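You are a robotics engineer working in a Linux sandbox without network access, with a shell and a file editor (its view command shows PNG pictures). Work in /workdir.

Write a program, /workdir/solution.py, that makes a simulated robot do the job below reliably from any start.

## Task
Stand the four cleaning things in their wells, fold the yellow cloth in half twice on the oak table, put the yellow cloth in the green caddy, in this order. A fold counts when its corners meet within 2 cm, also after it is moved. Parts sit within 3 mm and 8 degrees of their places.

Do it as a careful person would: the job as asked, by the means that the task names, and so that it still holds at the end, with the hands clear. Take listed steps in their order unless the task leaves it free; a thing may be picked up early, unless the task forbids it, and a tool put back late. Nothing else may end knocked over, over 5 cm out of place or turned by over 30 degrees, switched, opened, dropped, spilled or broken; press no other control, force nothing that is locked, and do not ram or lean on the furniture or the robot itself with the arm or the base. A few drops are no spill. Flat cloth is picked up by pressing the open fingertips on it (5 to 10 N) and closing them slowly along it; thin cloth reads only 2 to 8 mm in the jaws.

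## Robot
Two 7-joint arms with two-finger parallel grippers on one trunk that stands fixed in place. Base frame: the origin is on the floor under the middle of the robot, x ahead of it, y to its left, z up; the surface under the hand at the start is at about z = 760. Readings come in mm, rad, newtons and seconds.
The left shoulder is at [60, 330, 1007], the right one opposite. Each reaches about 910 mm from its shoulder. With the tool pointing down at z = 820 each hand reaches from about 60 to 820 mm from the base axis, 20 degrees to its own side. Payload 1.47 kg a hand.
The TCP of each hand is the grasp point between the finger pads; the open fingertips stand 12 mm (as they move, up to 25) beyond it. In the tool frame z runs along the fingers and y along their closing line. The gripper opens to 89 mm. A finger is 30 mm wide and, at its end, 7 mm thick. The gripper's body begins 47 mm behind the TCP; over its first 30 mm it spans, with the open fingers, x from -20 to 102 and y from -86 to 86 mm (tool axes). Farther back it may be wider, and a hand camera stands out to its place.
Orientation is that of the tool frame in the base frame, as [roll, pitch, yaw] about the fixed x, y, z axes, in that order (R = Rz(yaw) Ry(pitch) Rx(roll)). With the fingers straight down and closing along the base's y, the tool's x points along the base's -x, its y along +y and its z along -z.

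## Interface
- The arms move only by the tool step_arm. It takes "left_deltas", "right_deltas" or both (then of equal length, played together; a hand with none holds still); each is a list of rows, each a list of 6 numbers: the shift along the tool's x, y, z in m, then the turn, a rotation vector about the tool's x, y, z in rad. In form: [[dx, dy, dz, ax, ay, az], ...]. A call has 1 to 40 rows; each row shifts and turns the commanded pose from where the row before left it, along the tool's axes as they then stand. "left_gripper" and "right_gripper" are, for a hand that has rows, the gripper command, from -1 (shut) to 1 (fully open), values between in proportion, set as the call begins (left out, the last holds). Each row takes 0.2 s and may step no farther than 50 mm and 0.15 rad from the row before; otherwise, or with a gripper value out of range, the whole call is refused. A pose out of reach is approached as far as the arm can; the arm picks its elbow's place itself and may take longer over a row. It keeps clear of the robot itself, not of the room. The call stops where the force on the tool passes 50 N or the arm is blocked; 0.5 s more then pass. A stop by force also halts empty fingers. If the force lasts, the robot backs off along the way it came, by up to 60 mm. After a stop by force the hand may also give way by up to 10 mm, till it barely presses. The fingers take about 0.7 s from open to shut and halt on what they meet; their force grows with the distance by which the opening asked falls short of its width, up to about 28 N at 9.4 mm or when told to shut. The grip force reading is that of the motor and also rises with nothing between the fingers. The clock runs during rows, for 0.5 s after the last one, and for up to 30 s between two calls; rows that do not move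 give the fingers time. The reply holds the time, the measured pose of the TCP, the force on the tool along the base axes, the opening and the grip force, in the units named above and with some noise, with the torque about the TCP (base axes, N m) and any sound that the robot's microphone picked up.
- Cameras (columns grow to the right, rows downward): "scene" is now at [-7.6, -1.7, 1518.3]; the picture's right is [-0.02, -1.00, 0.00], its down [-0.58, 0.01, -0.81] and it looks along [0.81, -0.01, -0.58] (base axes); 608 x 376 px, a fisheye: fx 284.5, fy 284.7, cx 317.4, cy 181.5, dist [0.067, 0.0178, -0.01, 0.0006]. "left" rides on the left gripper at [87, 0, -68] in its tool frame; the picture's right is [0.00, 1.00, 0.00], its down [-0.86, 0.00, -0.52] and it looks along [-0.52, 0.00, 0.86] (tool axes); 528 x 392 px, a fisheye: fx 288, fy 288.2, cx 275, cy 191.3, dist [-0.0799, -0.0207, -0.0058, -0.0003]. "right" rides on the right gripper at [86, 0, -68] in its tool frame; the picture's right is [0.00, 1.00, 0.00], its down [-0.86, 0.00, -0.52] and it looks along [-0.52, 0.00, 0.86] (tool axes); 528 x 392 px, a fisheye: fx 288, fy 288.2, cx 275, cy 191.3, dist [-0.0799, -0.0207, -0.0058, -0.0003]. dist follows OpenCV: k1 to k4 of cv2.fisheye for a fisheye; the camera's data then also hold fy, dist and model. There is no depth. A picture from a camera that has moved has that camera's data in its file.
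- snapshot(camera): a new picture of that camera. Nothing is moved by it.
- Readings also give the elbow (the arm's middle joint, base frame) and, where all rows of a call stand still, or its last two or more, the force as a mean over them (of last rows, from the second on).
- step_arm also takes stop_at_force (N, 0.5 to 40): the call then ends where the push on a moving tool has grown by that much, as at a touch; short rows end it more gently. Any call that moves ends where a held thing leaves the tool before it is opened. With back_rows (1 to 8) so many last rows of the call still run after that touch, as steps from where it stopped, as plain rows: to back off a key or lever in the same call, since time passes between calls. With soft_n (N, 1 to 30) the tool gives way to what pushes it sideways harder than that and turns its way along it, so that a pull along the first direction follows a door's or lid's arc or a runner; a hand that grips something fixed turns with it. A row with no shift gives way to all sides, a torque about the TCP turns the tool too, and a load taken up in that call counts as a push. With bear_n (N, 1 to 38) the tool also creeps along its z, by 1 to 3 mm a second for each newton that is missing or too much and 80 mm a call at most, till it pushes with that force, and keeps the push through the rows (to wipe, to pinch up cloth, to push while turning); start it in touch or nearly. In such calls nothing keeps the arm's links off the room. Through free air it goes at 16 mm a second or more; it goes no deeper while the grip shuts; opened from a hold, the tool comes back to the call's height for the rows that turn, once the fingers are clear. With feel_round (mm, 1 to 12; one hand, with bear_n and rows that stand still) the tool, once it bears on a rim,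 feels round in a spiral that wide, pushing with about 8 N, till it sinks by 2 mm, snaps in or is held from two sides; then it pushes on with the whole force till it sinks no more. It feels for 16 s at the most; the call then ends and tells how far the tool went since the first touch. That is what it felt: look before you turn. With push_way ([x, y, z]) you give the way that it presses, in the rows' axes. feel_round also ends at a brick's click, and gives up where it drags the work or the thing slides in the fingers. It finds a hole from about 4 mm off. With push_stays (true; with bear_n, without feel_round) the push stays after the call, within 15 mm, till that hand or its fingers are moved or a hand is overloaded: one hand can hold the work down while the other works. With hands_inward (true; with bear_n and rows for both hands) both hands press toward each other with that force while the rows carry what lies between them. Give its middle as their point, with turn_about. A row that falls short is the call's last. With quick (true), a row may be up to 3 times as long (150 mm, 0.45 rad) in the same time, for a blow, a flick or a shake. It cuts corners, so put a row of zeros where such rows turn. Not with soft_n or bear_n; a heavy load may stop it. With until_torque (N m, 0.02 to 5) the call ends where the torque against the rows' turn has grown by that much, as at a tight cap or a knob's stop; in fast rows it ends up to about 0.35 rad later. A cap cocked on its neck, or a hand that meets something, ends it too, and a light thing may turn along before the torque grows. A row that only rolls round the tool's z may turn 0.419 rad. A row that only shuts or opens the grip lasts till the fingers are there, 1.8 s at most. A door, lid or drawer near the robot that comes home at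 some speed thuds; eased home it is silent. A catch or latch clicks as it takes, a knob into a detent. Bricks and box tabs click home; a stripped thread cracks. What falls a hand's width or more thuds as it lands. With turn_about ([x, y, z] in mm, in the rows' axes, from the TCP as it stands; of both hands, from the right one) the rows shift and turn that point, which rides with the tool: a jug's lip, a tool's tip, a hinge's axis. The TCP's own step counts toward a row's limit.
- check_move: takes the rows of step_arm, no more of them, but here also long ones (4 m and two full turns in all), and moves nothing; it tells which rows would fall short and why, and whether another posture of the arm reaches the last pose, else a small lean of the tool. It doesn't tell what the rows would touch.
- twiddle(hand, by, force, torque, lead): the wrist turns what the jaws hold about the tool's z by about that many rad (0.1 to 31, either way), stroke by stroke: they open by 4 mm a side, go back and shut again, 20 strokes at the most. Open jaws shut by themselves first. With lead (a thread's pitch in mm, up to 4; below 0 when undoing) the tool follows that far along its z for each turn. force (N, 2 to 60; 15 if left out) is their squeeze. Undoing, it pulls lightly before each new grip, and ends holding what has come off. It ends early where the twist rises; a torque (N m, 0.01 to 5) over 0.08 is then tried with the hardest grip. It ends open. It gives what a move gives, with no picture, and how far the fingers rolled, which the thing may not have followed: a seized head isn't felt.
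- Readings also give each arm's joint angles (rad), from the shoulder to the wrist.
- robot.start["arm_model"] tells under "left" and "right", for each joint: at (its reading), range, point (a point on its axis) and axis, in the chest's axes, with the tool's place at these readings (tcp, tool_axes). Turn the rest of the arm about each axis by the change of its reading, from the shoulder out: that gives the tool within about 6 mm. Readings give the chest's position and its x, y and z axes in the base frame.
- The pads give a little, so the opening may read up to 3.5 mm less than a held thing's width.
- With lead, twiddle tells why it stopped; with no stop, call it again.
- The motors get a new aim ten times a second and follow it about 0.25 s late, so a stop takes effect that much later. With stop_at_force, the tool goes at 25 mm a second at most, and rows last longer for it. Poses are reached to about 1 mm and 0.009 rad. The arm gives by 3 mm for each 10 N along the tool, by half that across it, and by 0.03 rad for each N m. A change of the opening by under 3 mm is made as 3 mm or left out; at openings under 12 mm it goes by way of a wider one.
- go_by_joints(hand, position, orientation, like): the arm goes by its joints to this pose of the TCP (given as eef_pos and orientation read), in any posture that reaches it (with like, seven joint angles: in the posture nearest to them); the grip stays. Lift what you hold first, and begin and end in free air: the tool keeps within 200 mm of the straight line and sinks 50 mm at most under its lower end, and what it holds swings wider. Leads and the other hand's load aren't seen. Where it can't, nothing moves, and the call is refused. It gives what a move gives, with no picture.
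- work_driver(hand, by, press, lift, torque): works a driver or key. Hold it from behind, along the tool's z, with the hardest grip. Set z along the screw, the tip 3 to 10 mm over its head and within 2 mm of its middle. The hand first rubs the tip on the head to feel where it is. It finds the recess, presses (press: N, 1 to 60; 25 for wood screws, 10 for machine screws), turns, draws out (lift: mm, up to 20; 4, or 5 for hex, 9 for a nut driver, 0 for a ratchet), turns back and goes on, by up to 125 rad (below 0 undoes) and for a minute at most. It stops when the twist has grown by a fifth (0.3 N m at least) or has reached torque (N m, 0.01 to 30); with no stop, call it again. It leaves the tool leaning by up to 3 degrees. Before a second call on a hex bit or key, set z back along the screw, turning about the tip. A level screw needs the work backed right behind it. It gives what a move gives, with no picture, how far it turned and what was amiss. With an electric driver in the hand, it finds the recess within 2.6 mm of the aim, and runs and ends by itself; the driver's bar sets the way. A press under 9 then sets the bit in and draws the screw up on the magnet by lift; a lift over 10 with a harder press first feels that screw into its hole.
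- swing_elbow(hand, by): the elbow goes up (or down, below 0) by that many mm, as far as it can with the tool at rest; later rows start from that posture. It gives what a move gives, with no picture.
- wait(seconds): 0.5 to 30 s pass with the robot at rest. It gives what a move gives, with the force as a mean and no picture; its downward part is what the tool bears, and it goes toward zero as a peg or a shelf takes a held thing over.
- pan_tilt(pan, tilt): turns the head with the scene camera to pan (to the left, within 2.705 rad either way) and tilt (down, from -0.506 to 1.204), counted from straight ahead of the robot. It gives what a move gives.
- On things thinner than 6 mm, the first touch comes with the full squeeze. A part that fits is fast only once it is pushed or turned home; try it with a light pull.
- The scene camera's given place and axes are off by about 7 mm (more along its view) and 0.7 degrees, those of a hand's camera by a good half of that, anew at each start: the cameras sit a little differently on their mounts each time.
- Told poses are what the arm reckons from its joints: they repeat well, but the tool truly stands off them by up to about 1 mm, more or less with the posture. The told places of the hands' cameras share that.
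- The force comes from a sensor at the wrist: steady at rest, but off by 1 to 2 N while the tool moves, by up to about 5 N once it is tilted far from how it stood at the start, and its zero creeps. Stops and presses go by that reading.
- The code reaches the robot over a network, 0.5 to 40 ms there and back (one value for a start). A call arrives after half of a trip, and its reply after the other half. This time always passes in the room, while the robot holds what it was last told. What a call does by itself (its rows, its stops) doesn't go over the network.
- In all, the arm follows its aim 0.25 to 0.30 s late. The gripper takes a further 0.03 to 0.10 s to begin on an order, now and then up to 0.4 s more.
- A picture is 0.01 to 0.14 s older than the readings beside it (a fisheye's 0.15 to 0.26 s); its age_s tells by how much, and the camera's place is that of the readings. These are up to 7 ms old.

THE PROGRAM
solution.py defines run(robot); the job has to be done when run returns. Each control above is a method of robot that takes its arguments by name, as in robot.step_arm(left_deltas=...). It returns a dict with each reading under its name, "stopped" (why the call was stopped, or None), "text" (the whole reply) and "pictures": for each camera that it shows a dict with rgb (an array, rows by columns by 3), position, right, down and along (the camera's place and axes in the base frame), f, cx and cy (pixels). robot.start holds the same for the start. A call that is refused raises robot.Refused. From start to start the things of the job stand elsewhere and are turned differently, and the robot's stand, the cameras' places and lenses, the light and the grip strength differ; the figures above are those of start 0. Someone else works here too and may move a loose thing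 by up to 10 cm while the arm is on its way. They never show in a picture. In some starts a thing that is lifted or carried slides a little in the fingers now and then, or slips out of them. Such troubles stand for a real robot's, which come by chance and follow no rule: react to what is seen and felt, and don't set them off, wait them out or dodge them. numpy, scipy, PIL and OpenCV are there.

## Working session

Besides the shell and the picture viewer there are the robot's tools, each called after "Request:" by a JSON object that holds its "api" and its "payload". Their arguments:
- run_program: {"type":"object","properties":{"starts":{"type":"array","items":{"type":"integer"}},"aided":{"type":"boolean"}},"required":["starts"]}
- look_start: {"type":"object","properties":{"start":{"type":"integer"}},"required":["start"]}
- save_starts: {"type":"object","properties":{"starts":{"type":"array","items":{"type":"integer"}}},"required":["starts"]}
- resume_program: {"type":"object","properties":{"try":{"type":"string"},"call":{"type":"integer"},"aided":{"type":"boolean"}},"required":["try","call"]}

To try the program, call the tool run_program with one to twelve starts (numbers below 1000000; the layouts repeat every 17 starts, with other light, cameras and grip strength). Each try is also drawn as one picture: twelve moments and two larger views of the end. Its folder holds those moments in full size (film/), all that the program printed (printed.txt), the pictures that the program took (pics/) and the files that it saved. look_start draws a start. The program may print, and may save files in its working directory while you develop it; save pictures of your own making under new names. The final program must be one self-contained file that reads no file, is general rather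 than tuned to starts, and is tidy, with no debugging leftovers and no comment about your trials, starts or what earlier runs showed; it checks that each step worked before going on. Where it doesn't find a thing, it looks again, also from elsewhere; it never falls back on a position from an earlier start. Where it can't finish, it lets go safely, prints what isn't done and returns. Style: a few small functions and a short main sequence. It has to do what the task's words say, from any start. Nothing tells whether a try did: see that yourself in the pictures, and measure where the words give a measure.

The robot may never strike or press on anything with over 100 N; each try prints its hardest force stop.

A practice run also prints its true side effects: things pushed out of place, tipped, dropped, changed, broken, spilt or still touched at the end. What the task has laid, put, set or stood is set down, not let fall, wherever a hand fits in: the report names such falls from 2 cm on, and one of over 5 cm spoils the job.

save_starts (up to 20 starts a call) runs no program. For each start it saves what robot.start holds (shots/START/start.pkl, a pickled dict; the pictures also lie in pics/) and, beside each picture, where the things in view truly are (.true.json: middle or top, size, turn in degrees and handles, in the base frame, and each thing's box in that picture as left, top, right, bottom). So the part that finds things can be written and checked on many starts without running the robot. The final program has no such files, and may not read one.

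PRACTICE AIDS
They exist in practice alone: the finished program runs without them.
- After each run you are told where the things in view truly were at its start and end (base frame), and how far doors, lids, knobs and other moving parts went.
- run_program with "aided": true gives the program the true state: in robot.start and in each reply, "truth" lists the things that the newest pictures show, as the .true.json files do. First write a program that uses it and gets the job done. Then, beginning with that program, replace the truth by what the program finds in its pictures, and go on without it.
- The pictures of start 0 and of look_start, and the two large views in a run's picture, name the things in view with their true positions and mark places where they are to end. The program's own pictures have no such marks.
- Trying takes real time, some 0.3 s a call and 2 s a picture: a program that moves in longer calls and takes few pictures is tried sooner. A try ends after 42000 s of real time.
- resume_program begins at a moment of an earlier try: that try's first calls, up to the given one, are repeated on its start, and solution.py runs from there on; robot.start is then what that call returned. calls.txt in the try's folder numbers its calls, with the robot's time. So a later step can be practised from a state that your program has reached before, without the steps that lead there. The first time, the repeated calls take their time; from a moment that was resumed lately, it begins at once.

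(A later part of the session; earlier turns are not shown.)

```bash
cd /workdir && ls && wc -l src/*.py
```

```text
__pycache__
dev
lg.py
mk.sh
mkr.sh
mont.py
pics
runs
shots
solution.py
src
start0
summ.py
tops.py
v
  290 src/p1.py
  141 src/p2.py
  175 src/p3.py
   80 src/p4.py
  361 src/p5.py
   37 src/p6.py
 1084 total
```

```bash
cd /workdir && cat src/p1.py src/p2.py
```

```text
"""Stand the cleaning things in their wells, fold the cloth twice and lay it in the caddy.

Lengths are in mm and angles in rad, in the robot's base frame. A hand pose is the vector
(x, y, z, yaw, lean x, lean y); at yaw 0 the hand's camera is on the side toward the robot.
"""
import contextlib
import copy
import itertools
from collections import namedtuple

import cv2
import numpy as np
from numpy import pi
from numpy.linalg import norm
from scipy.optimize import least_squares
from scipy.spatial.transform import Rotation

LEFT, RIGHT = BOTH = ('left', 'right')
SHOULDER = {LEFT: np.array([60., 330, 1007]), RIGHT: np.array([60., -330, 1007])}
CAMERA = np.array([87., 0, -68])     # in the tool's axes
TABLE, TRAY, RIM = 760., 764., 786.  # heights of the table, the caddy's floor and its rim
WELL_ROW = -94.4                     # along the caddy, from its middle

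# grip: height of the grip; well: place across the caddy; profile: (height, radius);
# marks: (height, colours seen there), the first one on the top.
Item = namedtuple('Item', 'name grip well profile marks')
ITEMS = (
    Item('lens brush', 50, -77.2, ((0, 8.8), (1, 9), (40, 8.8), (60, 7), (72, 9.8), (80, 10.5), (87, 8.3), (90, 4.5)),
         ((88, 'dark'), (76, 'dark'), (40, 'red'), (25, 'red'), (10, 'red'))),
    Item('swab tube', 62, -36.4, ((0, 11.8), (1, 12), (74, 12), (75, 12.5), (86, 12.5), (88, 11.5)),
         ((88, 'orange'), (82, 'orange'), (68, 'white'), (40, 'white orange'), (7, 'white'))),
    Item('alcohol bottle', 56, 11.6, ((0, 13.7), (3, 15), (60, 15), (70, 9.5), (89, 9.5), (90, 9.2)),
         ((90, 'white'), (83, 'white'), (55, 'teal brown'), (30, 'teal brown'), (6, 'brown'))),
    Item('screen spray', 78, 66.4, ((0, 17.3), (2, 18), (84, 18), (92, 9.5), (114, 9.5), (116, 8.5)),
         ((116, 'blue'), (106, 'blue'), (76, 'white'), (40, 'white blue'), (7, 'white'))),
)


class Failed(Exception):
    """A step did not work."""


# ---------------------------------------------------------------- geometry

def unit(v):
    return np.asarray(v, float) / norm(v)


def angle(v):
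    return np.arctan2(v[1], v[0])


def heading(a):
    return np.stack([np.cos(a), np.sin(a)], -1)


def turned(v, a):
    return np.asarray(v, float) @ np.array([heading(a), heading(a + pi / 2)])


def wrap(a, low=-pi, period=2 * pi):
    return (a - low) % period + low


def at_height(xy, z):
    xy = np.asarray(xy, float)
    return np.concatenate([xy, (0 * xy[..., 0] + z)[..., None]], -1)


def grid(centre, half, step=1.):
    """The points of a square, indexed by x and y."""
    s = np.arange(-half, half + step / 2, step)
    return np.stack(np.meshgrid(centre[0] + s, centre[1] + s, indexing='ij'), -1)


def peak(score):
    return np.unravel_index(score.argmax(), score.shape)


# ---------------------------------------------------------------- seeing

def colour_masks(rgb):
    """Sorts pixels by their channels' ratios and by their brightness against the table's."""
    r, g, b = cv2.split(cv2.GaussianBlur(rgb, (0, 0), .8) + 2)
    wood = (g < .58 * r) & (b < .36 * g)
    light = np.maximum(r, b) / (np.median(r[wood]) if wood.any() else 90)
    g, b = g / r, b / g
    return dict(
        wood=wood, red=(g < .3) & (b > .3), brown=(g < .62) & (light < .64),
        orange=(g > .35) & (g < .7) & (b > .2) & (light > .65),
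        white=(g > .57) & (g < 1.15) & (b > .62) & (b < 1.25) & (light > .5),
        dark=(g > .55) & (g < 1.2) & (b > .6) & (light < .62) & (light > .06),
        blue=(g > .9) & (b > 1.25), teal=(g > 1.05) & (b > .8) & (b < 1.3),
        green=(g > 1.2) & (b < .9), yellow=(g > .64) & (g < 1.1) & (b < np.where(light > .62, .55, .42)))


class View:
    """A picture of a hand's camera with that camera's place."""

    def __init__(self, picture, opening):
        self.rgb = picture['rgb'].astype(np.float32)
        self.place = np.array(picture['position'], float)
        u, _, v = np.linalg.svd(np.column_stack([picture[k] for k in ('right', 'down', 'along')]))
        self.axes = u @ v
        self.focal = np.array([picture['f'], picture['fy']])
        self.centre = np.array([picture['cx'], picture['cy']])
        self.angles = np.linspace(0, 1.05, 500)
        self.radii = self.angles * np.polyval([*picture['dist'][::-1], 1], self.angles ** 2)
        rows, columns = np.indices(self.rgb.shape[:2])
        below, aside = rows - self.centre[1] - 28, abs(columns - self.centre[0])
        fingers = (aside < 16 + 1.3 * opening + .6 * below) & ((aside > 1.1 * opening - 8) | (below > 70))
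        self.clear = np.uint8(~((below > 0) & fingers | (below > 105)))
        self.masks = colour_masks(self.rgb)
        smooth = cv2.GaussianBlur(self.rgb, (0, 0), .6) + 4
        self.tone = np.dstack([smooth / smooth.sum(2, keepdims=True), .2 * np.log(smooth.sum(2))])

    def hide(self, points):
        """Leaves out what lies behind these points."""
        cv2.fillConvexPoly(self.clear, cv2.convexHull(np.int32(self.pixels(points).clip(-2000, 2000))), 0)

    def corrected(self, mount):
        """The view with the camera shifted and turned on its mount."""
        view = copy.copy(self)
        view.place = self.place + self.axes @ mount[:3]
        view.axes = self.axes @ Rotation.from_rotvec(mount[3:] / 300).as_matrix()
        return view

    def pixels(self, points):
        v = (points - self.place) @ self.axes
        r = np.hypot(v[..., 0], v[..., 1]) + 1e-9
        bent = np.interp(np.arctan2(r, v[..., 2]), self.angles, self.radii, right=9)
        return v[..., :2] * (bent / r)[..., None] * self.focal + self.centre

    def on_table(self, pixels):
        w = (pixels - self.centre) / self.focal
        r = norm(w, axis=-1, keepdims=True) + 1e-9
        a = np.interp(r, self.radii, self.angles)
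        ray = np.concatenate([w * np.sin(a) / r, np.cos(a)], -1) @ self.axes.T
        return self.place[:2] + ray[..., :2] * (TABLE - self.place[2]) / ray[..., 2:]

    def sample(self, image, points):
        """The values of an image of this view at a two-dimensional array of points."""
        return cv2.remap(np.float32(image), np.float32(self.pixels(points)), None, cv2.INTER_LINEAR)

    def colour(self, names):
        """The mask of the unhidden pixels that have one of the named colours."""
        return np.any([self.masks[name] for name in names.split()], 0) * self.clear

    def map(self, names, xy, z):
        """Where, of a grid of places at one height, the named colours are seen."""
        return self.sample(self.colour(names), at_height(xy, z))


def grain_matches(a, b, centre, half=200):
    """Pairs of pixels at which two views show the same grain of the table."""
    xy = grid(centre, half)
    bare = a.map('wood', xy, TABLE) * b.map('wood', xy, TABLE)
    grain = [v.sample(v.rgb[..., :2].sum(2), at_height(xy, TABLE)) for v in (a, b)]
    grain = [cv2.GaussianBlur(g, (0, 0), 1) / (cv2.GaussianBlur(g, (0, 0), 8) + 5) for g in grain]
    pairs = []
    for i, j in itertools.product(range(40, 2 * half - 40, 24), repeat=2):
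        patch = np.s_[i - 24:i + 25, j - 24:j + 25]
        if bare[patch].mean() > .93:
            score = cv2.matchTemplate(grain[1][i - 40:i + 41, j - 40:j + 41], grain[0][patch], cv2.TM_CCOEFF_NORMED)
            if score.max() > .7:
                pairs.append([a.pixels(at_height(xy[i, j], TABLE)),
                              b.pixels(at_height(xy[i, j] + peak(score) - 16, TABLE))])
    return np.reshape(pairs, (-1, 2, 2))


def fit_mount(views, centre):
    """The error of a camera's mount that makes its views agree on the table's grain."""
    matches = [(a, b, grain_matches(a, b, centre)) for a, b in itertools.combinations(views, 2)]

    def misfit(mount):
        apart = [a.corrected(mount).on_table(m[:, 0]) - b.corrected(mount).on_table(m[:, 1]) for a, b, m in matches]
        return np.concatenate([np.concatenate(apart).ravel(), mount / 4])
    return least_squares(misfit, np.zeros(6), loss='soft_l1', f_scale=.7).x


def edge_strength(view, points, normals, weights, shifts):
    """For each shift of an outline, how strongly the picture changes across it."""
    points = points + at_height(shifts.reshape(-1, 1, 2), 0)
    inner, outer = (view.sample(view.rgb, points + at_height(side * normals, 0)) for side in (-.7, .7))
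    change = np.sqrt(norm((inner - outer) * [.6, .8, 1.4], axis=2) + 4)
    return (change @ weights).reshape(shifts.shape[:-1])


def silhouette(view, item, foot):
    """Points and outward normals of the outline that an upright item shows to a view."""
    height, radius = np.transpose(item.profile)
    z = np.unique(np.r_[np.arange(0, height[-1], 2.), height])
    r, z = np.interp(z, height, radius), z + foot[2]
    scale = (view.place[2] - foot[2]) / (view.place[2] - z)
    middles, radii = (foot - view.place)[:2] * scale[:, None], r * scale
    around = heading(np.linspace(0, 2 * pi, 72, endpoint=False))
    rings = middles[:, None] + radii[:, None, None] * around
    ring, k = np.nonzero((norm(rings[:, :, None] - middles, axis=3) > radii - .02).all(2))
    return at_height(foot[:2] + r[ring, None] * around[k], z[ring]), around[k]


def likeness(view, item, xy, base):
    """For a grid of places, how well a view shows the item's colours there, set off from both sides."""
    toward = view.place[:2] - xy
    toward /= norm(toward, axis=2, keepdims=True) + 1e-9
    aside, marks = turned(toward, pi / 2), []
    for k, (z, names) in enumerate(item.marks):
        r = np.interp(z, *np.transpose(item.profile))
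        front = xy + (k > 0) * r * toward
        on, *beside = (view.sample(view.tone, at_height(front + side * max(r + 7, 15) * aside, base + z))
                       for side in (0, 1, -1))
        contrast = norm(beside - on, axis=3).min(0)
        mark = view.map(names, front, base + z) * (contrast / .14).clip(0, 1)
        marks.append(.6 * mark + .4 * cv2.dilate(mark, None))
    ground = np.maximum(*(view.map('wood orange', xy + side * aside, base) for side in (26, -26)))
    return cv2.GaussianBlur(marks[0] ** .5 * np.mean(marks[1:], 0) ** 1.5 * (1 + np.maximum(ground, base > TABLE)) / 2, (0, 0), 1)


def fit_item(views, item, foot, up_to=120, half=8):
    """The foot of an upright item, refined on its outline up to a height."""
    for shifts in (grid((0, 0), half, .8), grid((0, 0), 1.2, .1)):
        outlines = [silhouette(view, item, foot) for view in views]
        strength = sum(edge_strength(view, points, normals, points[:, 2] < foot[2] + up_to, shifts)
                       for view, (points, normals) in zip(views, outlines))
        foot = foot + at_height(shifts[peak(strength)], 0)
    return foot


def find_item(views, item, centre, half, base=TABLE):
    """The foot of an upright item within a square, or None."""
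    xy = grid(centre, half, 2)
    scores = [likeness(view, item, xy, base) for view in views]
    best = peak(np.sum(np.power(scores, 3), 0))
    seen = [view for view, score in zip(views, scores) if score[best] > .42]
    return fit_item(seen, item, at_height(xy[best], base)) if seen else None


class Caddy(namedtuple('Caddy', 'middle yaw')):
    """The caddy's place; its yaw points from the wells to the tray."""

    def point(self, along, across=0.):
        return self.middle + turned(np.stack(np.broadcast_arrays(along, across), -1), self.yaw)

    def well(self, item):
        return self.point(WELL_ROW, item.well)

    def outline(self):
        """Points and outward normals of the wells' mouths and of the foam around them."""
        around, s = heading(np.linspace(0, 2 * pi, 48, endpoint=False)), np.linspace(-.85, .85, 24)
        points = [self.well(item) + (width_of(item) / 2 + .5) * around for item in ITEMS]
        normals = [around] * len(ITEMS)
        for side in (-1, 1):
            points += [self.point(WELL_ROW + 28.4 * side, 92 * s), self.point(WELL_ROW + 28 * s, 92.4 * side)]
            normals += [heading(self.yaw + a + 0 * s) for a in (0, pi / 2)]
        return at_height(np.concatenate(points), RIM), np.concatenate(normals)


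def width_of(item):
    return 2 * item.profile[1][1]


def fit_caddy(views, caddy, half):
    """The caddy's place, refined on the edges that the views show."""
    for half, step in ((half, 1), (1.6, .2)):
        shifts, points = grid((0, 0), half, step), caddy.outline()[0]
        seen = [view.sample(cv2.erode(view.clear, np.ones((9, 9))), points[None])[0] for view in views]
        turns = [Caddy(caddy.point(WELL_ROW) - WELL_ROW * heading(yaw), yaw)
                 for yaw in caddy.yaw + np.arange(-4, 5) * step / 90]
        strength = np.array([sum(edge_strength(view, *c.outline(), weights, shifts)
                                 for view, weights in zip(views, seen)) for c in turns])
        k, i, j = peak(strength)
        caddy = Caddy(turns[k].middle + shifts[i, j], turns[k].yaw)
    return caddy


def find_caddy(views, centre, half, yaws=np.arange(0, 2 * pi, .05)):
    """The caddy with its middle within a square, or None. A part of it may be hidden."""
    xy, local = grid(centre, half + 172, 4), grid((0, 0), 172, 4)
    green, dark, wood = (np.mean([v.map(c, xy, RIM) for v in views], 0) for c in ('green', 'dark', 'wood'))
    scores = []
    for yaw in yaws:
        along, across = np.moveaxis(turned(local, -yaw), 2, 0)
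        inside = (abs(along) < 126) & (abs(across) < 96)
        tray = inside & (along > -66)
        parts = ((green, 2. * tray - 1), (dark, .5 * (inside & ~tray)), (wood, -1. * inside))
        scores.append(sum(cv2.matchTemplate(seen, np.float32(part), cv2.TM_CCORR) for seen, part in parts))
    k, i, j = peak(np.array(scores))
    if scores[k][i, j] < 400:
        return None
    return fit_caddy(views, Caddy(grid(centre, half, 4)[i, j], yaws[k]), 11)


# ---------------------------------------------------------------- moving

def pose(point, yaw, lean=(0, 0)):
    return np.array([*point, yaw, *lean], float)


ACROSS = -1.5 * pi  # the yaw that closes along x with the camera on the right
PARKED = {LEFT: (pose((470, 130, 1000), ACROSS), [-.4, .2, .9, 1.8, -.1, 1.3, -1]),
          RIGHT: (pose((540, -560, 1000), -pi), [.3, .4, -.9, 1.6, .3, 1.3, -.6])}


def tool_axes(q):
    leaning = Rotation.from_rotvec([q[5], -q[4], 0]) * Rotation.from_rotvec([0, 0, q[3]])
    return leaning.as_matrix() @ np.diag([-1., 1, -1])


def pose_of(point, axes, near):
    """The pose with these tool axes, its yaw within half a turn of `near`."""
    lean = axes[:2, 2] / (norm(axes[:2, 2]) + 1e-12) * np.arccos(np.clip(-axes[2, 2], -1, 1))
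    return pose(point, wrap(-angle(tool_axes(pose(point, 0, lean)).T @ axes[:, 0]), near - pi), lean)


def raised(q, by):
    return q + [0, 0, by, 0, 0, 0]


def azimuth(hand, point):
    return angle(point[:2] - SHOULDER[hand][:2])


def stretch_of(hand, q):
    """How far the wrist is from the shoulder; the arm allows 645 mm."""
    z = tool_axes(q)[:, 2]
    wrist = q[:3] - 247 * z - SHOULDER[hand]
    return np.hypot(wrist @ z, norm(wrist - (wrist @ z) * z) - 76)


def reaching(hand, point, yaw, lean=(0, 0), part=(0, 0, 0), limit=625):
    """The pose that brings a part of the tool to a point, leaning outward if the arm needs it."""
    for extra in np.arange(0, 1, .02):
        q = pose(point, yaw, lean + extra * heading(azimuth(hand, point)))
        q[:3] -= tool_axes(q) @ part
        if stretch_of(hand, q) < limit:
            break
    return q


class Arms:
    """The robot with its newest readings. A goal is a dict of poses by hand."""

    def __init__(self, robot):
        self.robot, self.state = robot, robot.start
        self.mounts = {hand: np.zeros(6) for hand in BOTH}

    def read(self, hand, name):
        return np.array(self.state[f'{hand}_{name}'], float)

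    def pose(self, hand):
        point = self.read(hand, 'eef_pos')
        roll = self.read(hand, 'joint angles')[6] * (1 if hand == LEFT else -1)
        axes = Rotation.from_euler('xyz', self.read(hand, 'orientation')).as_matrix()
        return pose_of(point, axes, azimuth(hand, point) + roll - pi)

    def step(self, rows, opening=None, **options):
        """Plays rows, given by hand, and returns why they were stopped, or None."""
        for hand in rows:
            options[hand + '_deltas'] = np.array(rows[hand], float).tolist()
            if opening is not None:
                options[hand + '_gripper'] = float(np.clip(opening / 44.4 - 1, -1, 1))
        self.state = self.robot.step_arm(**options)
        return self.state['stopped']

    def stay(self, hands, count=1, **options):
        return self.step({hand: np.zeros((count, 6)) for hand in hands}, **options)

    def attempt(self, *goals, stride=45, **options):
        """Moves straight from goal to goal and returns why that was stopped, or None."""
        hands = list(goals[0])
        way = [np.array([self.pose(hand) for hand in hands])]
        for goal in goals:
            change = np.array([goal[hand] for hand in hands]) - way[-1]
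            count = max(1, *norm(change[:, :3], axis=1) / stride, *norm(change[:, 3:], axis=1) / .125)
            way += list(np.linspace(way[-1], way[-1] + change, int(np.ceil(count)) + 1)[1:])
        rows = np.array([[[*tool_axes(a).T @ (b - a)[:3] / 1000,
                           *Rotation.from_matrix(tool_axes(a).T @ tool_axes(b)).as_rotvec()]
                          for a, b in zip(before, after)] for before, after in zip(way, way[1:])])
        for first in range(0, len(rows), 40):
            if self.step(dict(zip(hands, rows[first:first + 40].swapaxes(0, 1))), **options):
                break
        return self.state['stopped']

    def move(self, *goals, **options):
        """Moves through the goals and makes sure of the last one."""
        for way in (goals, goals[-1:]):
            stopped = self.attempt(*way, **options)
            if stopped and 'left the tool' in stopped:
                stopped = self.attempt(*way, **options)
            if stopped:
                raise Failed(f'the arm was stopped ({stopped})')
            short = max(norm((self.pose(hand) - q)[:3]) for hand, q in goals[-1].items())
            if short < 12:
                return
        raise Failed('a place is out of reach')

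    def lift(self, hands, by, **options):
        poses = {hand: raised(self.pose(hand), by) for hand in hands}
        self.move({hand: reaching(hand, q[:3], q[3], q[4:], limit=642) for hand, q in poses.items()}, **options)

    def park(self, hand):
        """Takes a hand aside and gives its arm a posture that is far from the joints' ends."""
        q, joints = PARKED[hand]
        orientation = Rotation.from_matrix(tool_axes(q)).as_euler('xyz').tolist()
        with contextlib.suppress(Failed):
            self.move({hand: q})
        with contextlib.suppress(self.robot.Refused):
            self.state = self.robot.go_by_joints(hand=hand, position=q[:3].tolist(), orientation=orientation, like=joints)

    def look(self, hand):
        self.robot.wait(seconds=.5)
        picture = self.robot.snapshot(camera=hand)['pictures'][hand]
        return View(picture, self.read(hand, 'grip_width')).corrected(self.mounts[hand])


def viewpoint(hand, xy, z, yaw):
    """The pose whose camera looks nearly straight down from this place."""
    return reaching(hand, at_height(xy, z), yaw, -.4 * heading(yaw), CAMERA)


def survey(arms):
    """Looks over the table from four sides with each hand and calibrates the cameras on that."""
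    views = {hand: [] for hand in BOTH}
    arms.lift(BOTH, 60, opening=0)
    for x, y, yaw in ((540, 260, -.5), (590, 230, -pi / 2), (620, 320, -pi), (590, 370, -1.45 * pi)):
        arms.move({LEFT: viewpoint(LEFT, (x, y), 1150, yaw), RIGHT: viewpoint(RIGHT, (x, y - 600), 1150, yaw)})
        for hand in BOTH:
            views[hand].append(arms.look(hand))
    for hand in BOTH:
        arms.mounts[hand] = fit_mount(views[hand], (640, SHOULDER[hand][1] * .9))
    return [view.corrected(arms.mounts[hand]) for hand in BOTH for view in views[hand]]
```

```bash
cd /workdir && cat src/p3.py src/p4.py
```

```text
# ---------------------------------------------------------------- the cleaning things

CRUISE = 890  # a height that clears all four things


class Bench:
    """What has been seen of the table: its front edge, its bare part, the caddy, the items' feet and the cloth."""

    def __init__(self, arms):
        self.arms = arms
        self.edge = self.bare = self.lane = self.cloth = self.caddy = self.feet = None

    def look_over(self):
        views = survey(self.arms)
        self.arms.park(RIGHT)
        self.arms.park(LEFT)
        self.edge = front_edge(views)
        self.bare = bare_strips(views, self.edge)
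        self.cloth = (self.edge + 160, -250)
        self.caddy = find_caddy(views, (580, 100), 260) or self.search('caddy', find_caddy)
        self.feet = {item: find_item(views[:4], item, (620, 300), 320) for item in ITEMS}

    def search(self, name, find):
        """Looks from one place after another till something is found."""
        for x, y in itertools.product((520, 700), (420, 220, 20)):
            self.arms.move({LEFT: viewpoint(LEFT, (x, y), 1130, -pi)}, opening=0)
            found = find([self.arms.look(LEFT)], (x, y), 220)
            if found is not None:
                return found
        raise Failed(f'the {name} is nowhere to be seen')

    def others(self, item):
        return {other: foot for other, foot in self.feet.items() if other != item and foot is not None}

    def follow_caddy(self, view):
        """Notes where the caddy is now and tells whether it has been moved."""
        before = self.caddy
        found = find_caddy([view], before.middle, 120, before.yaw + np.arange(-10, 11) * .05) or before
        moved = norm(found.point(WELL_ROW) - before.point(WELL_ROW)) > 20
        self.caddy = found if moved else fit_caddy([view], before, 6)
        return moved


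def holding(item, foot, yaw, lean):
    """The pose that holds an item upright, the hand leaning about its closing line."""
    return pose(foot + [0, 0, item.grip], yaw, -lean * heading(yaw))


def room_for_hand(q, opening, feet):
    """The gap that the hand and its line of sight, coming down to this pose, leave to the items on these feet."""
    gaps = [25]
    for item, foot in feet.items():
        axis = foot + np.outer(np.arange(item.profile[-1][0], -100, -8), [0, 0, 1])
        x, y, z = ((axis - q[:3]) @ tool_axes(q)).T
        across = abs(y) - np.interp(-z, [-25, 0, 40], [opening / 2 + 10, opening / 2 + 25, 86])
        along = np.maximum(-20 - x, x - np.where(z < -38, 105, 20))
        gaps.extend((np.hypot(across.clip(0), along.clip(0)) - width_of(item) / 2)[z < 35])
        gaps.append(np.hypot(x[0] - np.clip(x[0], 0, 60), y[0]) / 2)
    return min(gaps)


def best_yaw(item, foot, lean, others):
    """The yaw at which the left hand can best hold an item at this place, and how good it is."""
    def worth(turn):
        q = holding(item, foot, outward + turn, lean)
        excess = max(stretch_of(LEFT, raised(q, by)) - 638 for by in (0, 60))
        return room_for_hand(q, width_of(item) + 20, others) - 3 * max(excess, 0) - 2 * abs(turn)
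    outward = azimuth(LEFT, foot) - pi
    turn = max(np.linspace(-2.4, 2.4, 33), key=worth)
    return outward + turn, worth(turn)


def above(q, z):
    """The pose at another height, drawn in toward the left shoulder if the arm needs it."""
    q = raised(q, z - q[2])
    while stretch_of(LEFT, q) > 638:
        q[:2] -= 3 * heading(azimuth(LEFT, q))
    return q


def in_jaws(arms, item):
    return abs(arms.read(LEFT, 'grip_width') - width_of(item) + 1) < 3


def pick_item(bench, item):
    """Grips the item where it stands now and lifts it. Returns the hand's lean and the grip's height."""
    arms, others = bench.arms, bench.others(item)
    for _ in range(6):
        if bench.feet[item] is None:
            bench.feet[item] = bench.search(item.name, lambda views, *square: find_item(views, item, *square))
        foot, well = bench.feet[item], at_height(bench.caddy.well(item), TRAY)
        lean = max((0, .15, .3, .45), key=lambda a: sum(best_yaw(item, p, a, others)[1] for p in (foot, well)) - 30 * a)
        yaw = best_yaw(item, foot, lean, others)[0]
        arms.move({LEFT: above(holding(item, foot, yaw, lean), CRUISE + 30)}, opening=width_of(item) + 20)
        bench.feet[item] = seen = find_item([arms.look(LEFT)], item, foot, 120)
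        if seen is None or norm(seen - foot) > 8:
            continue
        grip = holding(item, seen, yaw, lean)
        if not arms.attempt({LEFT: above(grip, TABLE + item.profile[-1][0] + 35)}, {LEFT: grip}, stride=20):
            arms.stay([LEFT], opening=0)
        height = arms.pose(LEFT)[2] - TABLE
        if not in_jaws(arms, item):
            arms.stay([LEFT], opening=width_of(item) + 20)
        arms.move({LEFT: raised(grip, 40)}, {LEFT: above(grip, CRUISE + item.grip)}, stride=30)
        if in_jaws(arms, item):
            return lean, height
    raise Failed(f'the {item.name} cannot be picked up')


def insert_item(bench, item, lean, height):
    """Lowers the held item into its well, aiming by one picture of both, and lets go."""
    arms = bench.arms

    def carrying(xy, z):
        return {LEFT: above(pose(at_height(xy, 0), yaw, -lean * heading(yaw)), z + height)}

    def look_past_item():
        view, foot = arms.look(LEFT), arms.pose(LEFT)[:3] - [0, 0, height]
        seen = fit_item([view], item, foot, 25, 4)
        view.hide(silhouette(view, item, seen)[0])
        return bench.follow_caddy(view), (foot - seen)[:2]

    for miss in ((0, 0), (0, 0), (0, 0), (1.2, 0), (-1.2, 0), (0, 1.2), (0, -1.2), (2.4, 0), (-2.4, 0)):
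        yaw = best_yaw(item, at_height(bench.caddy.well(item), TRAY), lean, bench.others(item))[0]
        arms.move(carrying(bench.caddy.point(-40), CRUISE + 30))
        look_past_item()
        arms.move(*(carrying(bench.caddy.well(item), z) for z in (CRUISE, RIM + 14)), stride=30)
        moved, offset = look_past_item()
        if not in_jaws(arms, item):
            raise Failed(f'the {item.name} has slipped from the jaws')
        aim = bench.caddy.well(item) + offset + turned(miss, yaw)
        if not moved:
            arms.attempt(carrying(aim, RIM + 8), carrying(aim, TRAY - 5), stride=4, stop_at_force=4)
            if arms.pose(LEFT)[2] < TRAY + height + 8:
                break
            height = arms.pose(LEFT)[2] - RIM
        arms.move(carrying(arms.pose(LEFT)[:2], CRUISE))
    else:
        arms.move(carrying(bench.feet[item][:2], CRUISE))
        raise Failed(f'the {item.name} does not go into its well')
    arms.stay([LEFT], opening=width_of(item) + 14)
    arms.move({LEFT: raised(arms.pose(LEFT), 60)}, {LEFT: above(arms.pose(LEFT), CRUISE + 30)}, stride=25)
    bench.feet[item] = at_height(bench.caddy.well(item), TRAY)


def look_at_caddy(bench, yaw=ACROSS):
    bench.arms.move({LEFT: viewpoint(LEFT, bench.caddy.point(0), 1110, yaw)}, opening=0)
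    view = bench.arms.look(LEFT)
    bench.follow_caddy(view)
    return view


def not_in_wells(bench):
    """The items that are seen in their wells from no side."""
    missing = ITEMS
    for yaw in (-pi, ACROSS, -pi / 2):
        if missing:
            view = look_at_caddy(bench, yaw)
            missing = [item for item in missing if find_item([view], item, bench.caddy.well(item), 12, TRAY) is None]
    return missing


def stand_items(bench):
    """Stands the items in their wells, from the well nearest to the left shoulder outward."""
    items = ITEMS
    for _ in range(2):
        for item in sorted(items, key=lambda item: norm(bench.caddy.well(item) - SHOULDER[LEFT][:2])):
            insert_item(bench, item, *pick_item(bench, item))
        items = not_in_wells(bench)
        if not items:
            return bench.arms.park(LEFT)
        bench.feet.update(dict.fromkeys(items))
    raise Failed(f'the {items[0].name} does not stand in its well')


# ---------------------------------------------------------------- seeing the cloth

SIDE = 292  # of the cloth
WAY = {LEFT: 1, RIGHT: -1}  # the way round an outline from each hand's far corner toward the robot
Box = namedtuple('Box', 'middle yaw size')


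def outline_in(view, centre, half=280, z=TABLE + 2):
    """The outline of the cloth within a square, counterclockwise, or None."""
    xy = grid(centre, half)
    mask = cv2.morphologyEx(np.uint8(view.map('yellow', xy, z) > .5), cv2.MORPH_OPEN, np.ones((5, 5)))
    contours = cv2.findContours(mask, cv2.RETR_EXTERNAL, cv2.CHAIN_APPROX_NONE)[0]
    contours = [c for c in contours if cv2.contourArea(c) > 10 * half]
    if not contours:
        return None
    columns, rows = max(contours, key=cv2.contourArea)[:, 0].T
    return xy[rows, columns]


def middle_of(outline):
    moments = cv2.moments(np.float32(outline))
    return np.array([moments['m10'], moments['m01']]) / moments['m00']


def outermost(outline, direction):
    return outline[(outline @ heading(direction)).argmax()]


def box_of(outline):
    """The rectangle around an outline; its yaw is that of the side nearest to x."""
    middle, _, degrees = cv2.minAreaRect(np.float32(outline))
    yaw = wrap(np.radians(degrees), -pi / 4, pi / 2)
    return Box(np.array(middle), yaw, np.ptp(turned(outline, -yaw), axis=0))


def outline_from(outline, corner, way, length):
    """The piece of an outline that leaves a corner this way round."""
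    run = outline[(norm(outline - corner, axis=1).argmin() + way * np.arange(90)) % len(outline)]
    return run[norm(run - corner, axis=1) < length]


def side_from(outline, corner, way):
    """A corner set onto the side that leaves it this way round, and that side's direction."""
    run = outline_from(outline, corner, way, 66)[8:]
    along = np.linalg.svd(run - run.mean(0))[2][0]
    along *= np.sign(along @ (run.mean(0) - corner))
    return run.mean(0) + along * (along @ (corner - run.mean(0))), along


def covered_edge(outline, corner, way):
    """The direction of an edge of the corner that runs under a pleat before the fingers have room, or None."""
    for sense, room in ((way, 62), (-way, 44)):
        run = outline_from(outline, corner, sense, room) - corner
        aside = abs(run @ turned(unit(run[-1]), pi / 2))
        if aside.max() > 6.5:
            return unit(run[aside.argmax()])
    return None


def heap_corners(outline):
    """The corners at the two ends of the heap's open hem, by the hand that is to take them."""
    right = outermost(outline, -2.1)
    return {LEFT: outermost(outline, angle(right - middle_of(outline)) + 2.6), RIGHT: right}


def front_edge(views):
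    """The x of the table's front edge."""
    xy = grid((450, -230), 220)
    wood = sum(view.map('wood', xy, TABLE) for view in views)
    seen = sum(view.sample(view.clear, at_height(xy, TABLE)) for view in views)
    return xy[(np.median(wood / (seen + .1), axis=1) > .5).argmax(), 0, 0] - .5


def bare_strips(views, edge):
    """The values of y at which the table holds nothing but the cloth, as far in as the cloth needs."""
    xy = grid((edge + 150, -280), 440, 2)[152:290]
    bare = np.max([view.map('wood yellow orange', xy, TABLE) for view in views], 0)
    return xy[0, cv2.medianBlur(bare, 5).min(0) > .4, 1]
```

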